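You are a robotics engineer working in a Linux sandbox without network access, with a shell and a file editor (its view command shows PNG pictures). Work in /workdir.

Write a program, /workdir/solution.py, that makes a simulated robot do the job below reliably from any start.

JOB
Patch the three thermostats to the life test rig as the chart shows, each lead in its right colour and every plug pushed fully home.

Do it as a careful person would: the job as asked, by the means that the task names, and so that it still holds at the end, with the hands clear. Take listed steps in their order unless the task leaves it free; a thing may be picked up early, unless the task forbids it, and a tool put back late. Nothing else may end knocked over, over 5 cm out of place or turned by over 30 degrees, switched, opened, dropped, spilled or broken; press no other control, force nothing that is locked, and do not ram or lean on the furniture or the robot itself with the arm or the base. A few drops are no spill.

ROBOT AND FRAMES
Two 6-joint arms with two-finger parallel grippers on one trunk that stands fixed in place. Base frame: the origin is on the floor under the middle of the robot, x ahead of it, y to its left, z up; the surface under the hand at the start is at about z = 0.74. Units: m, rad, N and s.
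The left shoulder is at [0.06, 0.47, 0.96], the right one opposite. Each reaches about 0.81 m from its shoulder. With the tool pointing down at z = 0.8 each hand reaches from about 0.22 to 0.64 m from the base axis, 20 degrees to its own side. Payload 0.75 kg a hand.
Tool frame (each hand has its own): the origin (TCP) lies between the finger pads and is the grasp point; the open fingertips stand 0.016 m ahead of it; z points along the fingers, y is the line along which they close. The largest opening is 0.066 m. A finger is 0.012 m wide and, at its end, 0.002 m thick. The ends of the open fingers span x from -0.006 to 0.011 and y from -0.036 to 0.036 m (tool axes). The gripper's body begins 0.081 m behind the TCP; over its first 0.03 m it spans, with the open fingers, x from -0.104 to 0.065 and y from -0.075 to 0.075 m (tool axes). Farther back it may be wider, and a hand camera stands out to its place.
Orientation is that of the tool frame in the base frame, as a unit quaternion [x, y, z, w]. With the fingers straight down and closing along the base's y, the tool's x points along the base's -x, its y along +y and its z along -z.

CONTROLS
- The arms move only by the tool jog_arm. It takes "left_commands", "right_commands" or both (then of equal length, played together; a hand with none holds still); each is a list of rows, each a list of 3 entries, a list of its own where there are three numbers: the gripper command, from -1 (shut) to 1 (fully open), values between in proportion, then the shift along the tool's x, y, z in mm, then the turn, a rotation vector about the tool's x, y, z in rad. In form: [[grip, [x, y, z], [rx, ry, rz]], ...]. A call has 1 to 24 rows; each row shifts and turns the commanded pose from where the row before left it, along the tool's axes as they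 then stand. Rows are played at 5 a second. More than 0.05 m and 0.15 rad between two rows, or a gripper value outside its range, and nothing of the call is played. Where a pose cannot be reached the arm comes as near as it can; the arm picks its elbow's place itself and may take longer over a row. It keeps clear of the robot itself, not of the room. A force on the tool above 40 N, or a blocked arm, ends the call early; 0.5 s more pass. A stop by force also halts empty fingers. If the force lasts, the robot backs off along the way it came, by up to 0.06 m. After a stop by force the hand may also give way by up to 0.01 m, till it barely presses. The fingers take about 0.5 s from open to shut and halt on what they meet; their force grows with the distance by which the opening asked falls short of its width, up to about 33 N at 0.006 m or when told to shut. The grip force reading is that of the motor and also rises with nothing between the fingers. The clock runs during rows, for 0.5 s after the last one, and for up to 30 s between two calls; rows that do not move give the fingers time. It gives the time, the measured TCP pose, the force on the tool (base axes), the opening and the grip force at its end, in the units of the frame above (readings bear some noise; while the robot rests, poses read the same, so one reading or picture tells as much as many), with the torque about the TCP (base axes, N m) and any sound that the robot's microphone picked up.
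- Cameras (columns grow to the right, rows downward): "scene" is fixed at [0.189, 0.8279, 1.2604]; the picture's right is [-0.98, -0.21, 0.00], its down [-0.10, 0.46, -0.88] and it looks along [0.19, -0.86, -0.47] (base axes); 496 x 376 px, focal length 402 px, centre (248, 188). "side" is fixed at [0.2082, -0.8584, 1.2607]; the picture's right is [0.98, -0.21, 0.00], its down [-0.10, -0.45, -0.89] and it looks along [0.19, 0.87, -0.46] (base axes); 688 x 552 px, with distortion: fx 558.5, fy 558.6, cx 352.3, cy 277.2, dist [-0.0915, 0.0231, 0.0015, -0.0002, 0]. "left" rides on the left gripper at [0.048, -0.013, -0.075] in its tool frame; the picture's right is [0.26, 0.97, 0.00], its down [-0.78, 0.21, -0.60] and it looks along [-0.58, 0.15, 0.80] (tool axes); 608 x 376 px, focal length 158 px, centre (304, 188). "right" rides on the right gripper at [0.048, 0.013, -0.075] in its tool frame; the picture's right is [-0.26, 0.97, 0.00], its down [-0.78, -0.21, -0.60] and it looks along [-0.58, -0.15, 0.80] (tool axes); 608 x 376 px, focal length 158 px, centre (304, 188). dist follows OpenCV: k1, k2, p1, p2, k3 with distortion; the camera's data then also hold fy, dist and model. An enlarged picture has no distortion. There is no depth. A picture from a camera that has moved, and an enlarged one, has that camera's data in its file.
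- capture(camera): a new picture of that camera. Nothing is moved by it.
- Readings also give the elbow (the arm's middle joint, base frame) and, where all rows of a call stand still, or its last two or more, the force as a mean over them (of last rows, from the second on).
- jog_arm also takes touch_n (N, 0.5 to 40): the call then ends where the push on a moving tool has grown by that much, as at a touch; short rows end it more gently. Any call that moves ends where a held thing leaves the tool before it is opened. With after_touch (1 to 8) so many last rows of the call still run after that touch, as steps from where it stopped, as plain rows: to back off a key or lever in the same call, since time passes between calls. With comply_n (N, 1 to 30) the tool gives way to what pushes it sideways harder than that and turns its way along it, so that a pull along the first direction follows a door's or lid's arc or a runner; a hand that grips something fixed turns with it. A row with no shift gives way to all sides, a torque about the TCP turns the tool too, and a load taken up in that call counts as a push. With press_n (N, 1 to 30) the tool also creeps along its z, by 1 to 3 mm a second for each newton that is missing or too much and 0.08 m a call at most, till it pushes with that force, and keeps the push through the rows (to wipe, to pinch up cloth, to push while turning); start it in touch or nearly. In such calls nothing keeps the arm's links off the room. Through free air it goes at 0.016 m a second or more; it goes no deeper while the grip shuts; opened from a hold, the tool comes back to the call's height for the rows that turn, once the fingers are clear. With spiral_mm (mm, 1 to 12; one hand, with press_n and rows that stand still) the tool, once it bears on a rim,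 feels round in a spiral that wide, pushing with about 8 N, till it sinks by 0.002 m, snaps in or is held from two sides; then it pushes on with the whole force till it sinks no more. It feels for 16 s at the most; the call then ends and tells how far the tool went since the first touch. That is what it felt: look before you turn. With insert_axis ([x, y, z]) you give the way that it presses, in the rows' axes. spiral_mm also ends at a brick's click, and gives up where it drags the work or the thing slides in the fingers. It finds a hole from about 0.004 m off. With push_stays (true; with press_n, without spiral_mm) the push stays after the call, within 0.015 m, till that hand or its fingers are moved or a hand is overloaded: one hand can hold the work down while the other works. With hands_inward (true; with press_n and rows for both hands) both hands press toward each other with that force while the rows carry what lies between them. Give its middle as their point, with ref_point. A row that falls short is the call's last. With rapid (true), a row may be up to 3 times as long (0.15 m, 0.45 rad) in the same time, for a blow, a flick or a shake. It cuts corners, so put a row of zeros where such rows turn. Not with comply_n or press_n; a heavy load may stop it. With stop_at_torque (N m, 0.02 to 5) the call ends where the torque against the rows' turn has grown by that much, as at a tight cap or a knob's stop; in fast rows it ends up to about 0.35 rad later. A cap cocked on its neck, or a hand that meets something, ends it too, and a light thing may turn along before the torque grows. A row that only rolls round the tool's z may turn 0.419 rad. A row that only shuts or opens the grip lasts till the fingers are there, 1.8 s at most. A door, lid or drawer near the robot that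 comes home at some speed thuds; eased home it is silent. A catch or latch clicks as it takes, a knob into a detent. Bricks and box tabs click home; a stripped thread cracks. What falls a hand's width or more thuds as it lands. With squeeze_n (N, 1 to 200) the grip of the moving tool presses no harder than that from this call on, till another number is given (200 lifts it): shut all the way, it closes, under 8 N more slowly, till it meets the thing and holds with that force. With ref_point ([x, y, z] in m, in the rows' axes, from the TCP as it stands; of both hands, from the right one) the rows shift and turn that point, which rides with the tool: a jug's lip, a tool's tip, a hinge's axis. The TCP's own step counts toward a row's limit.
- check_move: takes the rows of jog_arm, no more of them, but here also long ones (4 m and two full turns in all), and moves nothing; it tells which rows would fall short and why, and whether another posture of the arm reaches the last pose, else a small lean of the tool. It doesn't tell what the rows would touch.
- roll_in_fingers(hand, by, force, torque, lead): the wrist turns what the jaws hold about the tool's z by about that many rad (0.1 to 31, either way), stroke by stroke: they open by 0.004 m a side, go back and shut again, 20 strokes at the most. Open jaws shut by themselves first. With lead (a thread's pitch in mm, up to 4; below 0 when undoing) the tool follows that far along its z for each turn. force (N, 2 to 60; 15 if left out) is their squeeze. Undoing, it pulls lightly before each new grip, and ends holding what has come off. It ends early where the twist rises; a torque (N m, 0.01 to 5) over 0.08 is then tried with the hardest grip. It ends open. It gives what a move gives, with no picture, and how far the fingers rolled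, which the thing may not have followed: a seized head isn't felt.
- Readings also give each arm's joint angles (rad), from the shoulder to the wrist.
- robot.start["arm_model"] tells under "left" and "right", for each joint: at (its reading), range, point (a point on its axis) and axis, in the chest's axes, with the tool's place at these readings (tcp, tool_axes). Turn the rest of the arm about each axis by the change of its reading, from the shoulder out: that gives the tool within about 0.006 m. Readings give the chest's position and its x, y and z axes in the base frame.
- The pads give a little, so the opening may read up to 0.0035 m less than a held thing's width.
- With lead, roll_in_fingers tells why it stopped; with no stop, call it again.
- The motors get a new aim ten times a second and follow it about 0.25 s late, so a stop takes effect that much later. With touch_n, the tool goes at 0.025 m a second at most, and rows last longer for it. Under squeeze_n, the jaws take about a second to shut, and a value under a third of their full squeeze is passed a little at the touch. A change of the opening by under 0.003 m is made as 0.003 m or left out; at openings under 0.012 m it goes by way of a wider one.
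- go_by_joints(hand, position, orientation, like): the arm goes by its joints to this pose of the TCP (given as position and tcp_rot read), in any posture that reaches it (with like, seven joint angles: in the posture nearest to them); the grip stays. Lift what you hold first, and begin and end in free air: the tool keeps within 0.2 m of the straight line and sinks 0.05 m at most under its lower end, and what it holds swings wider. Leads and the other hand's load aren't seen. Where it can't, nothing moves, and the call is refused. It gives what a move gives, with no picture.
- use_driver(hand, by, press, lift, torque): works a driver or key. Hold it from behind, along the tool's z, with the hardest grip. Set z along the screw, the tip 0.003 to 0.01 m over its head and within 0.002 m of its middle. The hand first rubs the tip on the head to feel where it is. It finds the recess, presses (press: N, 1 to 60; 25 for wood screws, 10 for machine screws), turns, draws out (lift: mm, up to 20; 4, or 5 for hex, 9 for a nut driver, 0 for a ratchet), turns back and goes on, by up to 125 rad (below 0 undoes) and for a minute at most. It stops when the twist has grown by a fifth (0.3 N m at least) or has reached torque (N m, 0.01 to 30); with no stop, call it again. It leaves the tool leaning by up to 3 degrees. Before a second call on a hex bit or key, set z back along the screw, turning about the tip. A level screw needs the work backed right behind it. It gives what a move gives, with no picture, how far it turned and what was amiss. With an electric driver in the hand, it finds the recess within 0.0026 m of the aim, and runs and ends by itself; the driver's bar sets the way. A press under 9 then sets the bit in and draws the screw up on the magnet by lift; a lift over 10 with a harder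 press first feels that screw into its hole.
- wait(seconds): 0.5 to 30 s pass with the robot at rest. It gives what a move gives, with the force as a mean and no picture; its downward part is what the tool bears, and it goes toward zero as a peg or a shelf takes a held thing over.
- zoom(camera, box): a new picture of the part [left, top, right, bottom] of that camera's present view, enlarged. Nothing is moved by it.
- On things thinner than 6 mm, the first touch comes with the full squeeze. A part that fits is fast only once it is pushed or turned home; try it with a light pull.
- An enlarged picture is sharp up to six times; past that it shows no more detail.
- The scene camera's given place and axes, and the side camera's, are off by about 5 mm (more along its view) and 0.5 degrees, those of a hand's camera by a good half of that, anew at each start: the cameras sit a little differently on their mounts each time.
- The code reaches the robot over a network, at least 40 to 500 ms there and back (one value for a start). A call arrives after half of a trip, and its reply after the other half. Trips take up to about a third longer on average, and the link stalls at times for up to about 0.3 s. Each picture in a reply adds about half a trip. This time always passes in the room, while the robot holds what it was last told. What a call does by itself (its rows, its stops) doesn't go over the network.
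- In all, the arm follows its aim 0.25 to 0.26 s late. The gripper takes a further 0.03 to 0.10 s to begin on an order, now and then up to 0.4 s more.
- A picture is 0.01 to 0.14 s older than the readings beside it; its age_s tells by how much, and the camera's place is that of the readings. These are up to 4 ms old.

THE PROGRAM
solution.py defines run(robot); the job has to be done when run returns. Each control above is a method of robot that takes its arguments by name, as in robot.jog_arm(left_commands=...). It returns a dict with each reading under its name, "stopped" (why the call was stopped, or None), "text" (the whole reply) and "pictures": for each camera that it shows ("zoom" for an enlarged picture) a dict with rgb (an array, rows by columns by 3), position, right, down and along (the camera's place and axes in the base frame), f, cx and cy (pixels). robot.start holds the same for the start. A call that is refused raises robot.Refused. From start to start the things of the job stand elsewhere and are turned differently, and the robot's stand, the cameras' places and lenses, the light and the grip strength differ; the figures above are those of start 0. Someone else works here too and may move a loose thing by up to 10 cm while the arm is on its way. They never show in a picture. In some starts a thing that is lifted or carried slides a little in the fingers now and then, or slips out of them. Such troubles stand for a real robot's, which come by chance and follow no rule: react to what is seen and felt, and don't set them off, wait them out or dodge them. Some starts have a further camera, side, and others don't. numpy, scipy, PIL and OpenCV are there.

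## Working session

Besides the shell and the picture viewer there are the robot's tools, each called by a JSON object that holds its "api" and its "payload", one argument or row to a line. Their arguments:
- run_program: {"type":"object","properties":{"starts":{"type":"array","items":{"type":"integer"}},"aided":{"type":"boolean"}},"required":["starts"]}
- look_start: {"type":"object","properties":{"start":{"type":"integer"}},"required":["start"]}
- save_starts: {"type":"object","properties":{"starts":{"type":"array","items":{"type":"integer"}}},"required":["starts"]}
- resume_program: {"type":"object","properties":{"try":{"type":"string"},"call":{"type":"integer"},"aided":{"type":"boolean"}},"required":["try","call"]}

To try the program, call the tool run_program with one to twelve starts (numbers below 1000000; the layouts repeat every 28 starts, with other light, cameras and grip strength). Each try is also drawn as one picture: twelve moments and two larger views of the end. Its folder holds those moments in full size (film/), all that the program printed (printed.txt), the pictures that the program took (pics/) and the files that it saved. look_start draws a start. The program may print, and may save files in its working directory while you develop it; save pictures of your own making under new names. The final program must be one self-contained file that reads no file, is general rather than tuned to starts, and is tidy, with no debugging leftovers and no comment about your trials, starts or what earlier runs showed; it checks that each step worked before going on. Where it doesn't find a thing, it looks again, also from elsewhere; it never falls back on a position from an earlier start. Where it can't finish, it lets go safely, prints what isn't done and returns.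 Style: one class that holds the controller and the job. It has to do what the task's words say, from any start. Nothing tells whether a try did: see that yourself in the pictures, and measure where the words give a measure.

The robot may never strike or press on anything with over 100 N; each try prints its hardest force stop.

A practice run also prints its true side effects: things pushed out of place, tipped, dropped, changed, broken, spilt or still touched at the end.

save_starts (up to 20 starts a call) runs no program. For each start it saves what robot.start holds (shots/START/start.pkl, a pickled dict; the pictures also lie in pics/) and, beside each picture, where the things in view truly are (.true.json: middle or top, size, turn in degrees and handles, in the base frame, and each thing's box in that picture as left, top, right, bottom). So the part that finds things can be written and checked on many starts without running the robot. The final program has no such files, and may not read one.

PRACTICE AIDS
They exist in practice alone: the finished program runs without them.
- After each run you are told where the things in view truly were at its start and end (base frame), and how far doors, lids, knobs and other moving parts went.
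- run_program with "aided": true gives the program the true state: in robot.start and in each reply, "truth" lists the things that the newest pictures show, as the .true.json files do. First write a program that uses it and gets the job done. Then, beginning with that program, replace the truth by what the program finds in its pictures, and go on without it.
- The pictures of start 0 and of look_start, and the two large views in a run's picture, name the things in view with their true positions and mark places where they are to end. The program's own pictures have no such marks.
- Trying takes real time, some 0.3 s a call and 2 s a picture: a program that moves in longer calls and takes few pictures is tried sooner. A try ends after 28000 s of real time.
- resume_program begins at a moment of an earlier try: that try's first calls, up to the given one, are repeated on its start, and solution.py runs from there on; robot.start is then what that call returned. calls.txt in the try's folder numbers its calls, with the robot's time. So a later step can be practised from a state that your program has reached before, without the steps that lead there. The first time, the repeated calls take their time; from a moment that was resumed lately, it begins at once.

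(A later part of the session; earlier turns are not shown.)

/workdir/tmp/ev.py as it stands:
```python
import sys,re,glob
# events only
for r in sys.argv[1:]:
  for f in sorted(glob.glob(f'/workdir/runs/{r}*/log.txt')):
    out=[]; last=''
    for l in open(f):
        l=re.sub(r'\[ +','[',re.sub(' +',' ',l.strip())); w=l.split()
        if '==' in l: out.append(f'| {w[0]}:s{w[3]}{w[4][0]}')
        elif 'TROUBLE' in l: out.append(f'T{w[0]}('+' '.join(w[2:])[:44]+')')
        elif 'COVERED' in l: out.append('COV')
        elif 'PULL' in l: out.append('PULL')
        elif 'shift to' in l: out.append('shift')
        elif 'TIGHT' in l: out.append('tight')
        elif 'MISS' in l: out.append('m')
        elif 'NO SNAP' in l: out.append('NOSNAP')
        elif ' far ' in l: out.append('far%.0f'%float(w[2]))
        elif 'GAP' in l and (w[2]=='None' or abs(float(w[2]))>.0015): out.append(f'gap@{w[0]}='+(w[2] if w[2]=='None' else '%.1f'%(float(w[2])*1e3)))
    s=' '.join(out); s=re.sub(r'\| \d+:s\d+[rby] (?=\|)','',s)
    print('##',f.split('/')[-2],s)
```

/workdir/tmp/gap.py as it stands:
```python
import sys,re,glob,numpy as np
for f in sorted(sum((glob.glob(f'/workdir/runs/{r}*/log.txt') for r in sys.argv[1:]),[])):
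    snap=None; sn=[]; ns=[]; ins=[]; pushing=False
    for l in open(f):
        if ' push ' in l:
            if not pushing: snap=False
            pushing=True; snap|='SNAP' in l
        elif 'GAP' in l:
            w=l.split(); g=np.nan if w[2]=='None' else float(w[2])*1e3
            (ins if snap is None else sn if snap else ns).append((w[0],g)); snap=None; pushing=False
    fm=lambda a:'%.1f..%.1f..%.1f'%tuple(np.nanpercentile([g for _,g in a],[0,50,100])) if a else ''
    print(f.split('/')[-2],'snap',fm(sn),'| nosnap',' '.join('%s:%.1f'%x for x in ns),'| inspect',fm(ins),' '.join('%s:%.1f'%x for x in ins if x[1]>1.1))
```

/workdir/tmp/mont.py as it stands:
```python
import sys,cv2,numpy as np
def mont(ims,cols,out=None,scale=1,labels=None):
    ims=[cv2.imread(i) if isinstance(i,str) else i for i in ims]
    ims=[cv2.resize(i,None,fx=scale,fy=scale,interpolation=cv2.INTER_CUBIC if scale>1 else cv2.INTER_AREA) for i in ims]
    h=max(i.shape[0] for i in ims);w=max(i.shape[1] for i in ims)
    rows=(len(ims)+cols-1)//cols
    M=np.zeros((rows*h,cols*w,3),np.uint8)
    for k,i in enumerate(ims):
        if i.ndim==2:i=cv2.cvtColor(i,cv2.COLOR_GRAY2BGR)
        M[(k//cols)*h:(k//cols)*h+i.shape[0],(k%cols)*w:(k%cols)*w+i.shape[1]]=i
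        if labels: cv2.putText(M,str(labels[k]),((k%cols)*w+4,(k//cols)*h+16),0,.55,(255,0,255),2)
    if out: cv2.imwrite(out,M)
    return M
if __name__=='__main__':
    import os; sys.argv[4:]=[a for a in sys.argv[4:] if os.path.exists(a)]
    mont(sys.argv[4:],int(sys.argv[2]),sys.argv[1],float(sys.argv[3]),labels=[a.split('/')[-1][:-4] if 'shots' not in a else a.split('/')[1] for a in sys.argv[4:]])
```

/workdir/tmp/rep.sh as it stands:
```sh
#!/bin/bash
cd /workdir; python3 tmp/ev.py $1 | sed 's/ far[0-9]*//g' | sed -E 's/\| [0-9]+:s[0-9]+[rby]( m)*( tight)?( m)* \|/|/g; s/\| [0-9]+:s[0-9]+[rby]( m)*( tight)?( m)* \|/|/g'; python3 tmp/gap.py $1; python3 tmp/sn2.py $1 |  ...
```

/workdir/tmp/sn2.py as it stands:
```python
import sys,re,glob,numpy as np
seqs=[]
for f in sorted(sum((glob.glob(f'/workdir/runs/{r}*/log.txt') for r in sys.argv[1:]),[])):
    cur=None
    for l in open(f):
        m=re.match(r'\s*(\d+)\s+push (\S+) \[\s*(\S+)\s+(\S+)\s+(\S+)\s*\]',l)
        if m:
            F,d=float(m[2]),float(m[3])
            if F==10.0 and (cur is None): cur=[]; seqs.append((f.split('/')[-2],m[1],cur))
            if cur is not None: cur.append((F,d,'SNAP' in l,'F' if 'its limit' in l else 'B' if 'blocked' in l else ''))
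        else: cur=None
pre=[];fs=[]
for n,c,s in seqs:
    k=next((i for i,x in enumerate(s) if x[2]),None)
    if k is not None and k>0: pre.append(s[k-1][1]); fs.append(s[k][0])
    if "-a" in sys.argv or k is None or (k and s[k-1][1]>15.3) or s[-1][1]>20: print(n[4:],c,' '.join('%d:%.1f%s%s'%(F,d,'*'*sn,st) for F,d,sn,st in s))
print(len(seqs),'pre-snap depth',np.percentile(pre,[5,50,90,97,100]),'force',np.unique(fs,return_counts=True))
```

View /workdir/tmp/m.png

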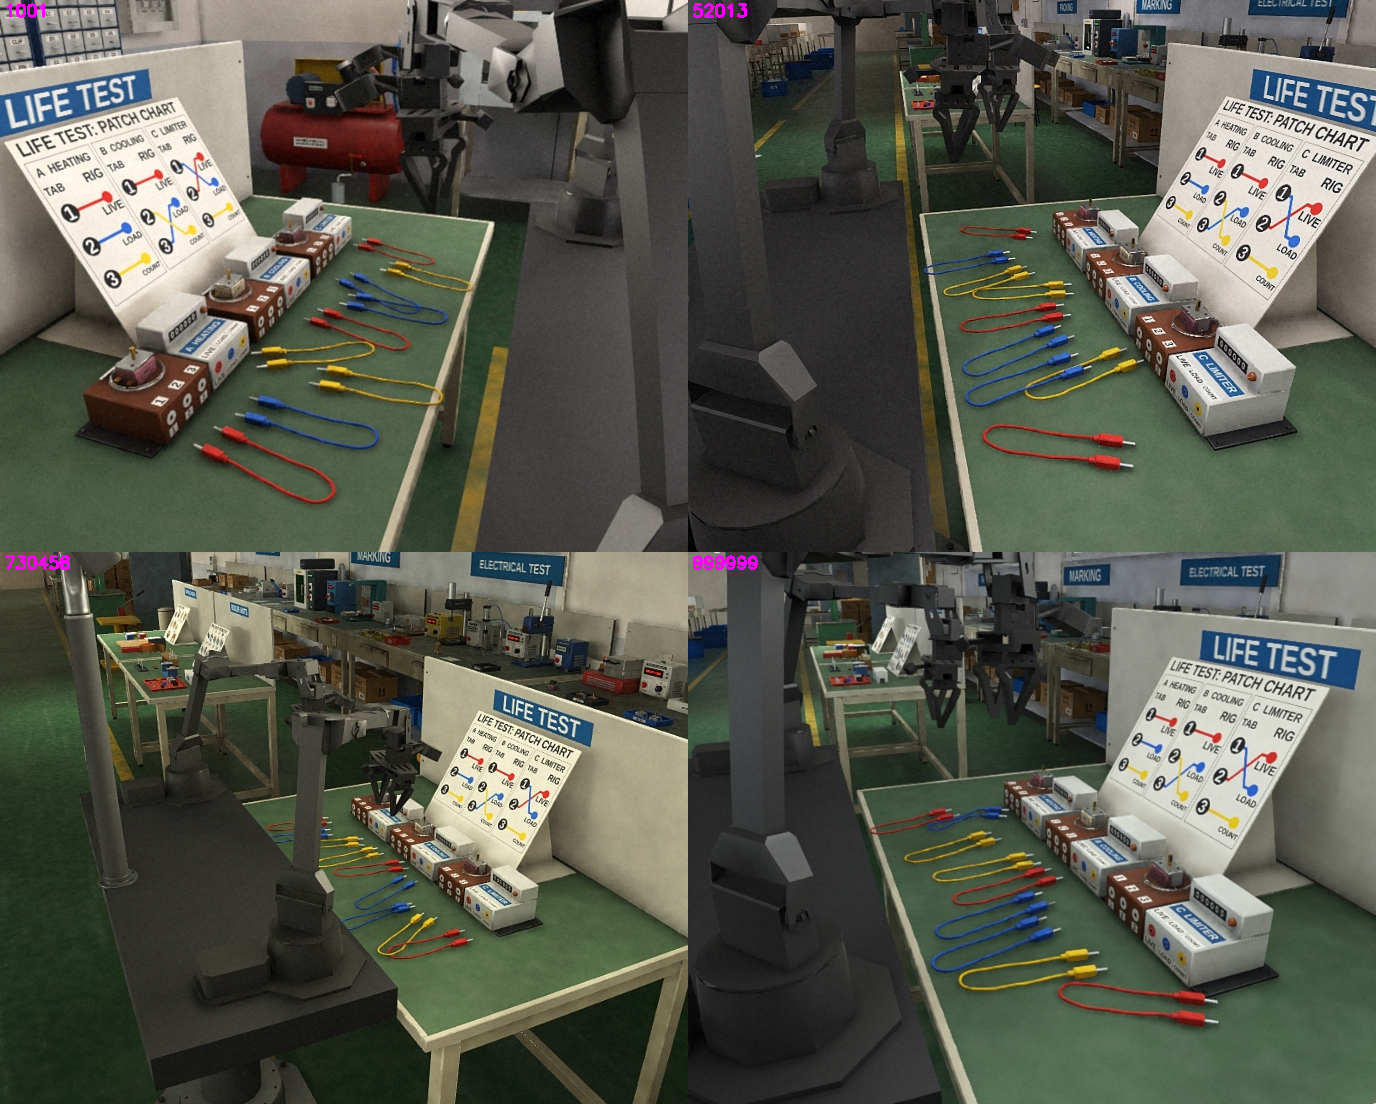

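{"api": "run_program", "payload": {
  "starts": [280,281,282,283,285,288,293,297,301]
}}

```text
start 280: the program ran to its end; ended at 1623 s after 1183 calls; force stops 0; side effects: none; picture: runs/034_start280/film.png
truly, at the start (base frame, m): red test lead middle [0.367, 0.401, 0.743]; red test plug middle [0.465, 0.383, 0.746], turned -111.0 degrees; red test plug middle [0.452, 0.348, 0.746], turned -111.0 degrees; blue test lead middle [0.304, 0.297, 0.743]; blue test plug middle [0.402, 0.276, 0.746], turned -113.0 degrees; blue test plug middle [0.387, 0.241, 0.746], turned -113.0 degrees; yellow test lead middle [0.381, 0.224, 0.743]; yellow test plug middle [0.478, 0.238, 0.746], turned -123.0 degrees; yellow test plug middle [0.457, 0.206, 0.746], turned -123.0 degrees; red test lead middle [0.358, 0.03, 0.743]; red test plug middle [0.456, 0.009, 0.746], turned -113.0 degrees; red test plug middle [0.441, -0.026, 0.746], turned -113.0 degrees; blue test lead middle [0.306, -0.079, 0.743]; blue test plug middle [0.406, -0.068, 0.746], turned -95.0 degrees; blue test plug middle [0.403, -0.106, 0.746], turned -95.0 degrees; yellow test lead middle [0.368, 0.139, 0.743]
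truly, at the end (base frame, m): red test lead middle [0.41, 0.286, 0.761]; red test plug middle [0.504, 0.344, 0.776], turned -90.0 degrees; red test plug middle [0.504, 0.228, 0.776], turned -90.0 degrees; blue test lead middle [0.414, 0.249, 0.757]; blue test plug middle [0.504, 0.308, 0.776], turned -90.0 degrees; blue test plug middle [0.504, 0.192, 0.776], turned -90.0 degrees; yellow test lead middle [0.416, 0.204, 0.76]; yellow test plug middle [0.504, 0.272, 0.776], turned -90.0 degrees; yellow test plug middle [0.504, 0.156, 0.776], turned -90.0 degrees; red test lead middle [0.413, 0.047, 0.758]; red test plug middle [0.504, 0.094, 0.776], turned -90.0 degrees; red test plug middle [0.504, -0.022, 0.776], turned -90.0 degrees; blue test lead middle [0.408, -0.017, 0.76]; blue test plug middle [0.504, 0.022, 0.776], turned -90.0 degrees; blue test plug middle [0.504, -0.058, 0.776], turned -90.0 degrees; yellow test lead middle [0.454, -0.011, 0.777]
seated 18 home 18 snapped 18 pulls 9 no snap 0 miss 1 troubles 16 shifts 5 real 1937 s

start 281: the program ran to its end; ended at 1457 s after 1208 calls; force stops 2, the hardest at 46 N; side effects: none; picture: runs/034_start281/film.png
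truly, at the start (base frame, m): red test lead middle [0.339, 0.228, 0.743]; red test plug middle [0.403, 0.297, 0.746], turned -63.0 degrees; red test plug middle [0.437, 0.27, 0.746], turned -55.0 degrees; blue test lead middle [0.355, 0.188, 0.744]; blue test plug middle [0.459, 0.191, 0.746], turned -94.0 degrees; blue test plug middle [0.446, 0.169, 0.746], turned -89.0 degrees; yellow test lead middle [0.334, 0.136, 0.743]; yellow test plug middle [0.434, 0.13, 0.746], turned -105.0 degrees; yellow test plug middle [0.424, 0.093, 0.746], turned -105.0 degrees; red test lead middle [0.355, -0.03, 0.743]; red test plug middle [0.455, -0.023, 0.746], turned -97.0 degrees; red test plug middle [0.45, -0.061, 0.746], turned -97.0 degrees; blue test lead middle [0.339, -0.096, 0.743]; blue test plug middle [0.44, -0.1, 0.746], turned -103.0 degrees; blue test plug middle [0.43, -0.137, 0.746], turned -103.0 degrees; yellow test lead middle [0.326, 0.05, 0.743]
truly, at the end (base frame, m): red test lead middle [0.41, 0.234, 0.764]; red test plug middle [0.504, 0.294, 0.776], turned -89.0 degrees; red test plug middle [0.504, 0.178, 0.776], turned -90.0 degrees; blue test lead middle [0.411, 0.193, 0.76]; blue test plug middle [0.504, 0.258, 0.776], turned -90.0 degrees; blue test plug middle [0.504, 0.142, 0.776], turned -90.0 degrees; yellow test lead middle [0.412, 0.175, 0.762]; yellow test plug middle [0.504, 0.222, 0.776], turned -90.0 degrees; yellow test plug middle [0.504, 0.106, 0.776], turned -90.0 degrees; red test lead middle [0.411, -0.018, 0.76]; red test plug middle [0.504, 0.044, 0.776], turned -90.0 degrees; red test plug middle [0.504, -0.072, 0.776], turned -90.0 degrees; blue test lead middle [0.449, -0.244, 0.774]; blue test plug middle [0.504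, -0.206, 0.776], turned -90.0 degrees; blue test plug middle [0.504, -0.358, 0.776], turned -91.0 degrees; yellow test lead middle [0.422, -0.046, 0.761]
seated 18 home 18 snapped 18 pulls 13 no snap 1 miss 1 troubles 25 shifts 0 real 1977 s

start 282: the program ran to its end; ended at 1255 s after 888 calls; force stops 0; side effects: none; picture: runs/034_start282/film.png
truly, at the start (base frame, m): red test lead middle [0.344, 0.317, 0.743]; red test plug middle [0.443, 0.333, 0.746], turned -91.0 degrees; red test plug middle [0.442, 0.295, 0.746], turned -91.0 degrees; blue test lead middle [0.379, 0.228, 0.743]; blue test plug middle [0.479, 0.216, 0.746], turned -108.0 degrees; blue test plug middle [0.467, 0.18, 0.746], turned -108.0 degrees; yellow test lead middle [0.382, 0.096, 0.743]; yellow test plug middle [0.478, 0.126, 0.746], turned -84.0 degrees; yellow test plug middle [0.482, 0.089, 0.746], turned -84.0 degrees; red test lead middle [0.293, -0.054, 0.743]; red test plug middle [0.393, -0.041, 0.746], turned -94.0 degrees; red test plug middle [0.39, -0.079, 0.746], turned -94.0 degrees; blue test lead middle [0.359, -0.1, 0.743]; blue test plug middle [0.462, -0.102, 0.746], turned -114.0 degrees; blue test plug middle [0.447, -0.136, 0.746], turned -114.0 degrees; yellow test lead middle [0.306, 0.056, 0.743]
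truly, at the end (base frame, m): red test lead middle [0.41, 0.235, 0.762]; red test plug middle [0.504, 0.294, 0.776], turned -90.0 degrees; red test plug middle [0.504, 0.178, 0.776], turned -90.0 degrees; blue test lead middle [0.41, 0.2, 0.76]; blue test plug middle [0.504, 0.258, 0.776], turned -90.0 degrees; blue test plug middle [0.504, 0.142, 0.776], turned -90.0 degrees; yellow test lead middle [0.411, 0.163, 0.76]; yellow test plug middle [0.504, 0.222, 0.776], turned -90.0 degrees; yellow test plug middle [0.504, 0.106, 0.776], turned -89.0 degrees; red test lead middle [0.411, -0.014, 0.759]; red test plug middle [0.504, 0.044, 0.776], turned -90.0 degrees; red test plug middle [0.504, -0.072, 0.776], turned -90.0 degrees; blue test lead middle [0.41, -0.08, 0.761]; blue test plug middle [0.504, -0.028, 0.776], turned -90.0 degrees; blue test plug middle [0.504, -0.108, 0.776], turned -90.0 degrees; yellow test lead middle [0.413, -0.067, 0.767]
seated 18 home 18 snapped 18 pulls 1 no snap 0 miss 11 troubles 1 shifts 1 real 1499 s

start 283: the program ran to its end; ended at 1057 s after 847 calls; force stops 2, the hardest at 40 N; side effects: none; picture: runs/034_start283/film.png
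truly, at the start (base frame, m): red test lead middle [0.349, 0.236, 0.743]; red test plug middle [0.428, 0.297, 0.746], turned -63.0 degrees; red test plug middle [0.446, 0.263, 0.746], turned -63.0 degrees; blue test lead middle [0.34, 0.168, 0.744]; blue test plug middle [0.438, 0.208, 0.746], turned -76.0 degrees; blue test plug middle [0.434, 0.171, 0.746], turned -73.0 degrees; yellow test lead middle [0.348, 0.12, 0.744]; yellow test plug middle [0.444, 0.133, 0.746], turned -94.0 degrees; yellow test plug middle [0.448, 0.097, 0.746], turned -93.0 degrees; red test lead middle [0.359, -0.062, 0.743]; red test plug middle [0.457, -0.041, 0.746], turned -88.0 degrees; red test plug middle [0.458, -0.079, 0.746], turned -88.0 degrees; blue test lead middle [0.282, -0.114, 0.743]; blue test plug middle [0.38, -0.092, 0.746], turned -89.0 degrees; blue test plug middle [0.381, -0.13, 0.746], turned -89.0 degrees; yellow test lead middle [0.329, 0.032, 0.743]
truly, at the end (base frame, m): red test lead middle [0.412, 0.225, 0.76]; red test plug middle [0.504, 0.294, 0.776], turned -90.0 degrees; red test plug middle [0.503, 0.178, 0.776], turned -90.0 degrees; blue test lead middle [0.411, 0.209, 0.761]; blue test plug middle [0.504, 0.258, 0.776], turned -89.0 degrees; blue test plug middle [0.504, 0.142, 0.776], turned -90.0 degrees; yellow test lead middle [0.411, 0.167, 0.759]; yellow test plug middle [0.504, 0.222, 0.776], turned -90.0 degrees; yellow test plug middle [0.504, 0.106, 0.776], turned -90.0 degrees; red test lead middle [0.414, -0.03, 0.761]; red test plug middle [0.504, 0.044, 0.776], turned -89.0 degrees; red test plug middle [0.504, -0.072, 0.776], turned -90.0 degrees; blue test lead middle [0.409, -0.078, 0.759]; blue test plug middle [0.504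, -0.028, 0.776], turned -90.0 degrees; blue test plug middle [0.504, -0.108, 0.776], turned -90.0 degrees; yellow test lead middle [0.417, -0.056, 0.764]
seated 18 home 18 snapped 18 pulls 2 no snap 0 miss 5 troubles 0 shifts 0 real 1394 s

start 285: the program ran to its end; ended at 1095 s after 914 calls; force stops 2, the hardest at 40 N; side effects: none; picture: runs/034_start285/film.png
truly, at the start (base frame, m): red test lead middle [0.33, 0.315, 0.743]; red test plug middle [0.43, 0.308, 0.746], turned -105.0 degrees; red test plug middle [0.42, 0.271, 0.746], turned -105.0 degrees; blue test lead middle [0.394, 0.207, 0.743]; blue test plug middle [0.495, 0.208, 0.746], turned -101.0 degrees; blue test plug middle [0.488, 0.17, 0.746], turned -101.0 degrees; yellow test lead middle [0.39, 0.091, 0.743]; yellow test plug middle [0.485, 0.121, 0.746], turned -82.0 degrees; yellow test plug middle [0.491, 0.083, 0.746], turned -83.0 degrees; red test lead middle [0.43, -0.065, 0.743]; red test plug middle [0.528, -0.045, 0.746], turned -89.0 degrees; red test plug middle [0.529, -0.083, 0.746], turned -89.0 degrees; blue test lead middle [0.363, -0.179, 0.743]; blue test plug middle [0.446, -0.122, 0.746], turned -66.0 degrees; blue test plug middle [0.461, -0.157, 0.746], turned -66.0 degrees; yellow test lead middle [0.389, 0.034, 0.743]
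truly, at the end (base frame, m): red test lead middle [0.46, 0.235, 0.762]; red test plug middle [0.554, 0.294, 0.776], turned -90.0 degrees; red test plug middle [0.554, 0.178, 0.776], turned -90.0 degrees; blue test lead middle [0.46, 0.2, 0.76]; blue test plug middle [0.553, 0.258, 0.776], turned -90.0 degrees; blue test plug middle [0.554, 0.142, 0.776], turned -90.0 degrees; yellow test lead middle [0.46, 0.164, 0.761]; yellow test plug middle [0.554, 0.222, 0.776], turned -90.0 degrees; yellow test plug middle [0.554, 0.106, 0.776], turned -90.0 degrees; red test lead middle [0.461, -0.016, 0.759]; red test plug middle [0.554, 0.044, 0.776], turned -90.0 degrees; red test plug middle [0.554, -0.072, 0.776], turned -90.0 degrees; blue test lead middle [0.458, -0.067, 0.76]; blue test plug middle [0.554, -0.028, 0.776], turned -90.0 degrees; blue test plug middle [0.554, -0.108, 0.776], turned -90.0 degrees; yellow test lead middle [0.463, -0.068, 0.765]
seated 18 home 18 snapped 18 pulls 1 no snap 0 miss 10 troubles 0 shifts 3 real 1345 s

start 288: the program ran to its end; ended at 1149 s after 901 calls; force stops 1, the hardest at 40 N; side effects: none; picture: runs/034_start288/film.png
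truly, at the start (base frame, m): red test lead middle [0.351, 0.362, 0.743]; red test plug middle [0.443, 0.403, 0.746], turned -77.0 degrees; red test plug middle [0.452, 0.366, 0.746], turned -77.0 degrees; blue test lead middle [0.371, 0.253, 0.743]; blue test plug middle [0.455, 0.31, 0.746], turned -67.0 degrees; blue test plug middle [0.469, 0.275, 0.746], turned -66.0 degrees; yellow test lead middle [0.326, 0.2, 0.744]; yellow test plug middle [0.422, 0.231, 0.746], turned -81.0 degrees; yellow test plug middle [0.425, 0.193, 0.746], turned -84.0 degrees; red test lead middle [0.361, 0.029, 0.743]; red test plug middle [0.458, 0.067, 0.746], turned -73.0 degrees; red test plug middle [0.456, 0.029, 0.746], turned -74.0 degrees; blue test lead middle [0.364, -0.027, 0.743]; blue test plug middle [0.462, -0.012, 0.746], turned -91.0 degrees; blue test plug middle [0.463, -0.05, 0.746], turned -93.0 degrees; yellow test lead middle [0.469, 0.219, 0.744]
truly, at the end (base frame, m): red test lead middle [0.46, 0.335, 0.761]; red test plug middle [0.554, 0.394, 0.776], turned -90.0 degrees; red test plug middle [0.554, 0.278, 0.776], turned -90.0 degrees; blue test lead middle [0.46, 0.3, 0.76]; blue test plug middle [0.554, 0.358, 0.776], turned -90.0 degrees; blue test plug middle [0.554, 0.242, 0.776], turned -90.0 degrees; yellow test lead middle [0.46, 0.264, 0.762]; yellow test plug middle [0.554, 0.322, 0.776], turned -90.0 degrees; yellow test plug middle [0.554, 0.206, 0.776], turned -90.0 degrees; red test lead middle [0.461, 0.085, 0.759]; red test plug middle [0.554, 0.144, 0.776], turned -90.0 degrees; red test plug middle [0.554, 0.028, 0.776], turned -90.0 degrees; blue test lead middle [0.458, 0.033, 0.759]; blue test plug middle [0.554, 0.072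, 0.776], turned -90.0 degrees; blue test plug middle [0.554, -0.008, 0.776], turned -90.0 degrees; yellow test lead middle [0.471, 0.019, 0.764]
seated 18 home 18 snapped 18 pulls 1 no snap 0 miss 3 troubles 2 shifts 3 real 1395 s

start 293: the program ran to its end; ended at 1171 s after 969 calls; force stops 0; side effects: none; picture: runs/034_start293/film.png
truly, at the start (base frame, m): red test lead middle [0.284, 0.312, 0.743]; red test plug middle [0.382, 0.293, 0.746], turned -112.0 degrees; red test plug middle [0.368, 0.258, 0.746], turned -112.0 degrees; blue test lead middle [0.362, 0.219, 0.743]; blue test plug middle [0.461, 0.233, 0.746], turned -93.0 degrees; blue test plug middle [0.459, 0.195, 0.746], turned -93.0 degrees; yellow test lead middle [0.35, 0.119, 0.743]; yellow test plug middle [0.448, 0.136, 0.746], turned -91.0 degrees; yellow test plug middle [0.448, 0.098, 0.746], turned -91.0 degrees; red test lead middle [0.284, -0.032, 0.743]; red test plug middle [0.384, -0.024, 0.746], turned -96.0 degrees; red test plug middle [0.379, -0.061, 0.746], turned -96.0 degrees; blue test lead middle [0.338, -0.081, 0.744]; blue test plug middle [0.436, -0.103, 0.746], turned -114.0 degrees; blue test plug middle [0.421, -0.138, 0.746], turned -114.0 degrees; yellow test lead middle [0.381, 0.014, 0.743]
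truly, at the end (base frame, m): red test lead middle [0.41, 0.236, 0.76]; red test plug middle [0.504, 0.294, 0.776], turned -90.0 degrees; red test plug middle [0.504, 0.178, 0.776], turned -90.0 degrees; blue test lead middle [0.411, 0.203, 0.759]; blue test plug middle [0.504, 0.258, 0.776], turned -90.0 degrees; blue test plug middle [0.504, 0.142, 0.776], turned -90.0 degrees; yellow test lead middle [0.41, 0.164, 0.762]; yellow test plug middle [0.504, 0.222, 0.776], turned -90.0 degrees; yellow test plug middle [0.504, 0.106, 0.776], turned -89.0 degrees; red test lead middle [0.424, -0.012, 0.765]; red test plug middle [0.504, 0.044, 0.776], turned -90.0 degrees; red test plug middle [0.504, -0.072, 0.776], turned -90.0 degrees; blue test lead middle [0.408, -0.068, 0.76]; blue test plug middle [0.504, -0.028, 0.776], turned -90.0 degrees; blue test plug middle [0.504, -0.108, 0.776], turned -90.0 degrees; yellow test lead middle [0.415, -0.063, 0.76]
seated 18 home 18 snapped 18 pulls 3 no snap 0 miss 6 troubles 2 shifts 3 real 1639 s

start 297: the program ran to its end; ended at 1256 s after 892 calls; force stops 4, the hardest at 40 N; side effects: none; picture: runs/034_start297/film.png
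truly, at the start (base frame, m): red test lead middle [0.362, 0.418, 0.743]; red test plug middle [0.456, 0.384, 0.746], turned -120.0 degrees; red test plug middle [0.437, 0.351, 0.746], turned -120.0 degrees; blue test lead middle [0.27, 0.239, 0.743]; blue test plug middle [0.366, 0.269, 0.746], turned -83.0 degrees; blue test plug middle [0.37, 0.231, 0.746], turned -83.0 degrees; yellow test lead middle [0.298, 0.133, 0.744]; yellow test plug middle [0.388, 0.18, 0.746], turned -70.0 degrees; yellow test plug middle [0.396, 0.147, 0.746], turned -73.0 degrees; red test lead middle [0.317, -0.013, 0.743]; red test plug middle [0.415, 0.01, 0.746], turned -88.0 degrees; red test plug middle [0.416, -0.028, 0.746], turned -88.0 degrees; blue test lead middle [0.304, -0.119, 0.743]; blue test plug middle [0.391, -0.067, 0.746], turned -70.0 degrees; blue test plug middle [0.404, -0.103, 0.746], turned -70.0 degrees; yellow test lead middle [0.352, 0.089, 0.743]
truly, at the end (base frame, m): red test lead middle [0.41, 0.286, 0.761]; red test plug middle [0.504, 0.344, 0.776], turned -90.0 degrees; red test plug middle [0.504, 0.228, 0.776], turned -90.0 degrees; blue test lead middle [0.41, 0.25, 0.76]; blue test plug middle [0.504, 0.308, 0.776], turned -90.0 degrees; blue test plug middle [0.504, 0.192, 0.776], turned -90.0 degrees; yellow test lead middle [0.41, 0.214, 0.763]; yellow test plug middle [0.504, 0.272, 0.776], turned -90.0 degrees; yellow test plug middle [0.504, 0.156, 0.776], turned -90.0 degrees; red test lead middle [0.411, 0.033, 0.761]; red test plug middle [0.504, 0.094, 0.776], turned -90.0 degrees; red test plug middle [0.504, -0.022, 0.776], turned -89.0 degrees; blue test lead middle [0.408, -0.017, 0.762]; blue test plug middle [0.504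, 0.022, 0.776], turned -90.0 degrees; blue test plug middle [0.504, -0.058, 0.776], turned -90.0 degrees; yellow test lead middle [0.423, 0.005, 0.764]
seated 18 home 18 snapped 18 pulls 3 no snap 0 miss 4 troubles 1 shifts 1 real 1470 s

start 301: the program ran to its end; ended at 1143 s after 947 calls; force stops 5, the hardest at 40 N; side effects: none; picture: runs/034_start301/film.png
truly, at the start (base frame, m): red test lead middle [0.406, 0.254, 0.743]; red test plug middle [0.506, 0.255, 0.746], turned -100.0 degrees; red test plug middle [0.499, 0.217, 0.746], turned -100.0 degrees; blue test lead middle [0.386, 0.164, 0.743]; blue test plug middle [0.485, 0.181, 0.746], turned -91.0 degrees; blue test plug middle [0.484, 0.143, 0.746], turned -91.0 degrees; yellow test lead middle [0.321, 0.055, 0.743]; yellow test plug middle [0.418, 0.082, 0.746], turned -86.0 degrees; yellow test plug middle [0.421, 0.044, 0.746], turned -86.0 degrees; red test lead middle [0.397, -0.078, 0.743]; red test plug middle [0.499, -0.08, 0.746], turned -101.0 degrees; red test plug middle [0.488, -0.116, 0.746], turned -103.0 degrees; blue test lead middle [0.356, -0.169, 0.744]; blue test plug middle [0.457, -0.154, 0.746], turned -94.0 degrees; blue test plug middle [0.453, -0.192, 0.746], turned -90.0 degrees; yellow test lead middle [0.44, -0.007, 0.743]
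truly, at the end (base frame, m): red test lead middle [0.461, 0.186, 0.759]; red test plug middle [0.554, 0.244, 0.776], turned -90.0 degrees; red test plug middle [0.554, 0.128, 0.776], turned -90.0 degrees; blue test lead middle [0.46, 0.15, 0.76]; blue test plug middle [0.554, 0.208, 0.776], turned -90.0 degrees; blue test plug middle [0.554, 0.092, 0.776], turned -90.0 degrees; yellow test lead middle [0.46, 0.114, 0.762]; yellow test plug middle [0.554, 0.172, 0.776], turned -90.0 degrees; yellow test plug middle [0.554, 0.056, 0.776], turned -90.0 degrees; red test lead middle [0.461, -0.064, 0.76]; red test plug middle [0.553, -0.006, 0.776], turned -90.0 degrees; red test plug middle [0.554, -0.122, 0.776], turned -90.0 degrees; blue test lead middle [0.457, -0.118, 0.759]; blue test plug middle [0.553, -0.078, 0.776], turned -90.0 degrees; blue test plug middle [0.554, -0.158, 0.776], turned -90.0 degrees; yellow test lead middle [0.464, -0.119, 0.763]
seated 18 home 18 snapped 18 pulls 2 no snap 0 miss 13 troubles 1 shifts 3 real 1373 s
```

```bash
cd /workdir; cp solution.py tmp/sol_034.py; bash tmp/rep.sh 034
```

```text
## 034_start280 | 43:s4b shift | 258:s5y shift | 283:s5y tight T295(a finger stands on something beside the plug) | 489:s13r PULL T508(no lead of the right colour is to be seen) T514(no lead of the right colour is to be seen) | 520:s13r PULL | 767:s11y shift tight | 795:s11y PULL | 814:s11y PULL T827(stopped in row 9 (left hand): the force on t) | 833:s11y PULL T848(stopped in row 8 (left hand): the force on t) | 855:s11y PULL | 914:s7y T924(a finger stands on something beside the plug) T924(the left arm cannot reach [0.44 0.04 0.89]) | 931:s7y PULL T933(the cable is not where it was) | 939:s7y T949(a finger stands on something beside the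 plug) T949(the left arm cannot reach [0.44 0.04 0.89]) | 956:s7y PULL T958(the cable is not where it was) | 964:s7y T974(a finger stands on something beside the plug) T974(the left arm cannot reach [0.44 0.04 0.89]) | 981:s7y PULL T983(the cable is not where it was) | 989:s7y T999(a finger stands on something beside the plug) | 1041:s7y shift T1059(the left hand is held up on its way) | 1071:s7y shift | 1095:s7y
## 034_start281 | 311:s14y T347(no lead of the right colour is to be seen) | 390:s15r T429(no lead of the right colour is to be seen) | 665:s8b tight T676(a finger stands on something beside the plug) T682(no lead of the right colour is to be seen) | 688:s8b PULL T702(stopped in row 4 (right hand): the force on ) | 708:s8b tight T720(a finger stands on something beside the plug) T726(no lead of the right colour is to be seen) | 732:s8b PULL T746(stopped in row 4 (right hand): the force on ) | 752:s8b tight T763(a finger stands on something beside the plug) | 769:s8b tight T780(a finger stands on something beside the plug) | 786:s8b PULL T800(stopped in row 4 (right hand): the force on ) | 806:s8b tight T818(a finger stands on something beside the plug) | 860:s8b tight T872(a finger stands on something beside the plug) T878(no lead of the right colour is to be seen) | 884:s8b PULL T898(stopped in row 4 (right hand): the force on ) | 904:s8b tight T915(a finger stands on something beside the plug) T921(no lead of the right colour is to be seen) | 927:s8b PULL T941(stopped in row 4 (right hand): the force on ) | 988:s10b PULL T994(stopped in row 4 (right hand): the force on ) | 1000:s10b T1015(the right hand is held up on its way) | 1027:s10b PULL | 1045:s10b PULL T1047(the cable is not where it was) | 1053:s10b PULL T1055(the cable is not where it was) | 1061:s10b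 PULL T1063(the cable is not where it was) | 1069:s10b PULL T1071(the cable is not where it was) | 1077:s10b PULL T1079(the cable is not where it was) | 1085:s10b PULL | 1104:s10b NOSNAP gap@1135=3.9
## 034_start282 | 81:s4b shift | 227:s3r m | 503:s14y T509(the plug is not where it was) | 730:s6r COV PULL | 792:s9r tight m
## 034_start283 | 211:s4b PULL | 691:s11y PULL | 751:s7y
## 034_start285 | 264:s17y shift | 443:s13r COV PULL | 563:s8b shift | 630:s10b gap@659=-1.7 | 743:s6r shift | 816:s9r m
## 034_start288 | 80:s4b shift | 291:s17y shift | 428:s12b T466(no lead of the right colour is to be seen) | 555:s11y shift | 745:s11y tight | 788:s7y COV PULL T804(stopped in row 8 (left hand): the force on t) | 810:s7y
## 034_start293 | 43:s3r shift | 373:s17y COV PULL | 508:s15r PULL | 526:s15r T536(a finger stands on something beside the plug) | 542:s15r T552(a finger stands on something beside the plug) | 558:s15r PULL | 618:s8b shift | 645:s6r shift | 832:s8b m m | 877:s10b
## 034_start297 | 346:s16b COV PULL | 366:s16b COV PULL | 498:s16b T504(the plug is not where it was) | 547:s11y shift | 701:s9r COV PULL | 800:s10b
## 034_start301 | 138:s4b COV PULL | 159:s1b COV PULL | 288:s5y shift | 355:s17y shift | 380:s17y shift | 631:s6r | 759:s10b T797(no lead of the right colour is to be seen) | 841:s7y gap@876=1.9
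034_start280 snap -0.2..0.3..0.9 | nosnap  | inspect -0.0..0.4..1.1 1033:1.1
034_start281 snap -1.3..0.1..0.4 | nosnap 1135:3.9 | inspect -0.5..0.3..0.7 
034_start282 snap 0.0..0.3..0.6 | nosnap  | inspect 0.2..0.5..0.8 
034_start283 snap -0.5..0.4..1.1 | nosnap  | inspect -0.2..0.4..0.9 
034_start285 snap -1.7..0.3..0.8 | nosnap  | inspect -0.4..0.5..1.2 859:1.2
034_start288 snap -0.6..0.1..1.0 | nosnap  | inspect -0.2..0.3..1.2 874:1.2
034_start293 snap -0.2..0.2..0.5 | nosnap  | inspect -0.1..0.3..0.7 
034_start297 snap -0.4..0.4..0.7 | nosnap  | inspect -0.5..0.5..1.0 
034_start301 snap -0.5..0.5..1.2 | nosnap 890:0.7 | inspect -0.1..0.5..1.9 876:1.9 892:1.3 894:1.2 896:1.2 908:1.2
164 pre-snap depth [11.084  13.36   15.072  15.7812 16.21  ] force (array([10., 14., 18., 22., 26.]), array([  3, 111,  33,   9,   3]))
```

View /workdir/tmp/m.png

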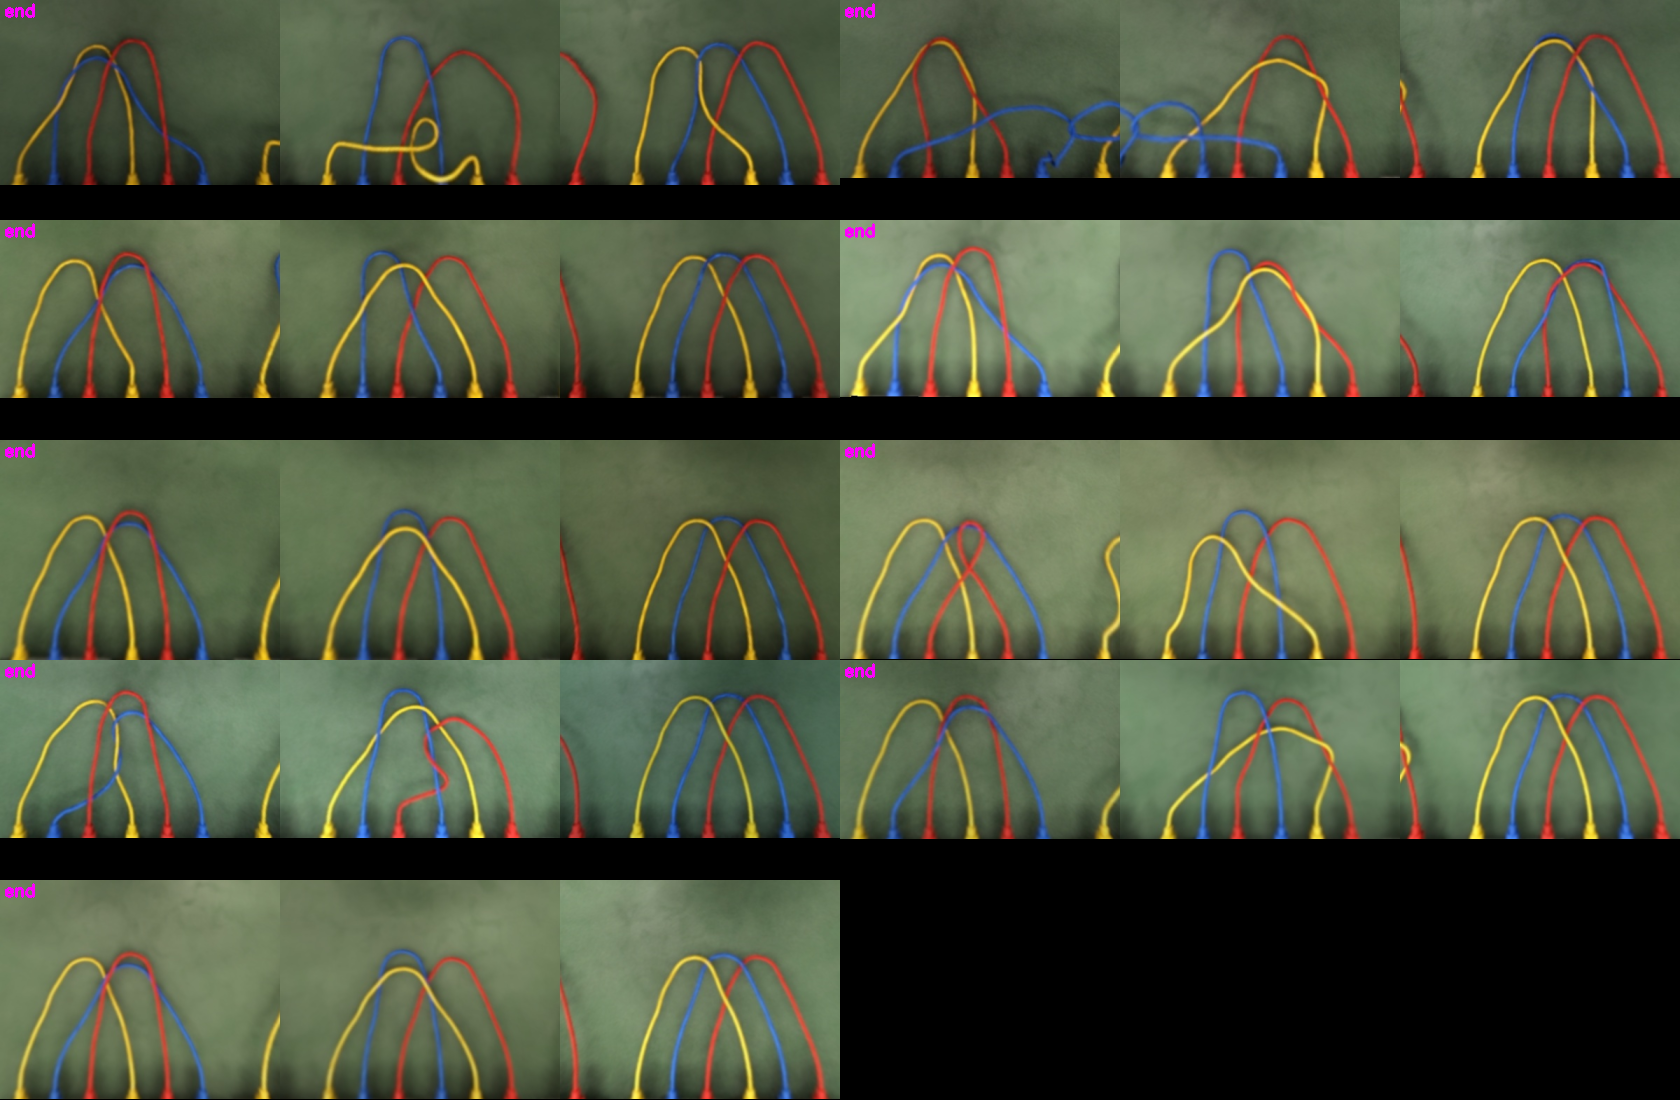

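```bash
cd /workdir/runs/034_start281; ls d*_top.jpg | tr '\n' ' '; grep "==" log.txt | sed -n 7,20p | cut -c1-100; cd /workdir; python3 - <<'E'
import glob,cv2,numpy as np
fs=sorted(glob.glob('runs/034_start281/d*_top.jpg'), key=lambda f:int(f.split('/d')[-1].split('_')[0]))
sel=[f for f in fs if 260<int(f.split('/d')[-1].split('_')[0])<700][:14]
ims=[]
for f in sel:
    im=cv2.imread(f)[60:480,:]
    im=cv2.resize(im,None,fx=.66,fy=.66,interpolation=cv2.INTER_AREA); im=cv2.copyMakeBorder(im,0,280-im.shape[0],0,0,0)
    cv2.putText(im,f.split('/d')[-1][:4],(5,15),0,.5,(255,0,255),1); ims.append(im)
while len(ims)%3: ims.append(ims[0]*0)
cv2.imwrite('tmp/m.png',np.vstack([np.hstack(ims[i:i+3]) for i in range(0,len(ims),3)]))
E
```

```text
d043_top.jpg d081_top.jpg d1000_top.jpg d1027_top.jpg d1045_top.jpg d1053_top.jpg d1061_top.jpg d1069_top.jpg d1077_top.jpg d1085_top.jpg d1104_top.jpg d1193_top.jpg d1199_top.jpg d1206_top.jpg d121_top.jpg d159_top.jpg d197_top.jpg d235_top.jpg d275_top.jpg d311_top.jpg d347_top.jpg d353_top.jpg d390_top.jpg d429_top.jpg d435_top.jpg d472_top.jpg d510_top.jpg d547_top.jpg d589_top.jpg d628_top.jpg d665_top.jpg d682_top.jpg d688_top.jpg d708_top.jpg d726_top.jpg d732_top.jpg d752_top.jpg d769_top.jpg d786_top.jpg d806_top.jpg d860_top.jpg d878_top.jpg d884_top.jpg d904_top.jpg d921_top.jpg d927_top.jpg d947_top.jpg d988_top.jpg 275 == socket 17 yellow [ 473.07 -250.38  746.00] 40 right pitch=10 roll=0 back=0.018 0
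311 == socket 14 yellow [ 446.71 -222.42  746.00] 50 right pitch=10 roll=0 back=0.018 0
353 == socket 13 red [ 480.73 -424.95  746.00] -26 right pitch=10 roll=0 back=0.018 0
390 == socket 15 red [ 467.06 -453.07  746.00] -50 right pitch=16 roll=0 back=0.018 0
435 == socket 16 blue [ 439.15 -132.64  746.00] -10 right pitch=16 roll=0 back=0.018 0
472 == socket 12 blue [423.92 -92.49 746.00] 66 right pitch=16 roll=0 back=0.018 0
510 == socket 11 yellow [427.15  16.86 746.00] -10 right pitch=22 roll=0 back=0.018 0
547 == socket 7 yellow [436.15  57.58 746.00] 54 left pitch=16 roll=0 back=0.018 0
589 == socket 6 red [463.30 -18.11 746.00] -6 left pitch=22 roll=0 back=0.018 0
628 == socket 9 red [464.61 -63.14 746.00] -24 right pitch=16 roll=0 back=0.018 0
665 == socket 8 blue [ 405.16 -183.28  746.00] 78 right pitch=16 roll=0 back=0.018 0
688 == socket 8 blue [ 411.72 -180.62  746.00] 72 right pitch=16 roll=0 back=0.018 0
708 == socket 8 blue [ 415.02 -186.63  746.00] 64 right pitch=10 roll=0 back=0.018 0
732 == socket 8 blue [ 417.52 -184.90  746.00] 64 right pitch=10 roll=0 back=0.018 0Traceback (most recent call last):
  File "<stdin>", line 10, in <module>
    return _nx.concatenate(arrs, 0, dtype=dtype, casting=casting)
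           ~~~~~~~~~~~~~~~^^^^^^^^^^^^^^^^^^^^^^^^^^^^^^^^^^^^^^^
ValueError: all the input array dimensions except for the concatenation axis must match exactly, but along dimension 1, the array at index 0 has size 1488 and the array at index 1 has size 1487
```

View /workdir/tmp/m.png

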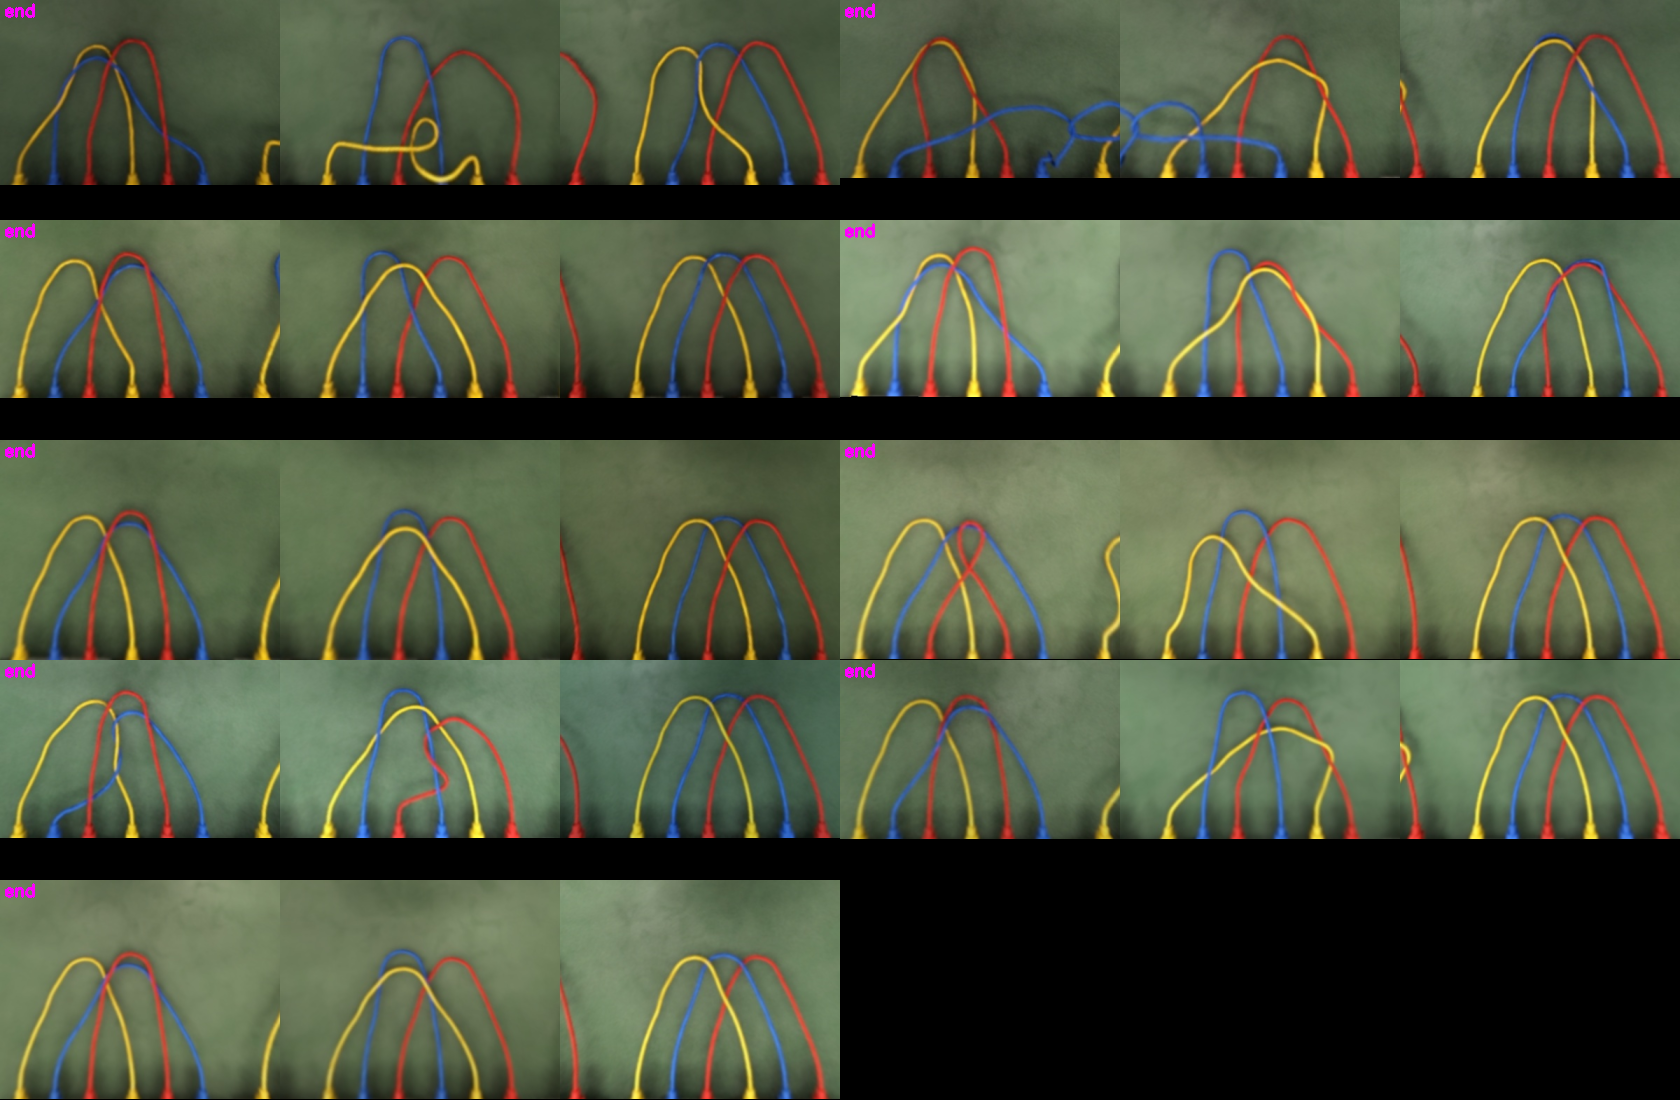

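```bash
cd /workdir; cat > tmp/tops.py <<'E'
import sys,glob,cv2,numpy as np
run=sys.argv[1]; ims=[]
for n in sys.argv[2:]:
    f=glob.glob(f'runs/{run}/d{n if "_" in n else n+"_top"}.jpg')[0]
    im=cv2.imread(f)
    im=im[60:480,40:710] if ('top' in f or 'pull' in f) else im
    im=cv2.resize(im,None,fx=.75,fy=.75,interpolation=cv2.INTER_AREA); c=np.zeros((315,503,3),np.uint8); h,w=min(315,im.shape[0]),min(503,im.shape[1]); c[:h,:w]=im[:h,:w]
    cv2.putText(c,n,(5,15),0,.5,(255,0,255),1); ims.append(c)
while len(ims)%3: ims.append(ims[0]*0)
cv2.imwrite('tmp/m.png',np.vstack([np.hstack(ims[i:i+3]) for i in range(0,len(ims),3)]))
E
python3 tmp/tops.py 034_start281 275 347 353 429 435 472 510 665 688_pull
```

```text
(no output)
```

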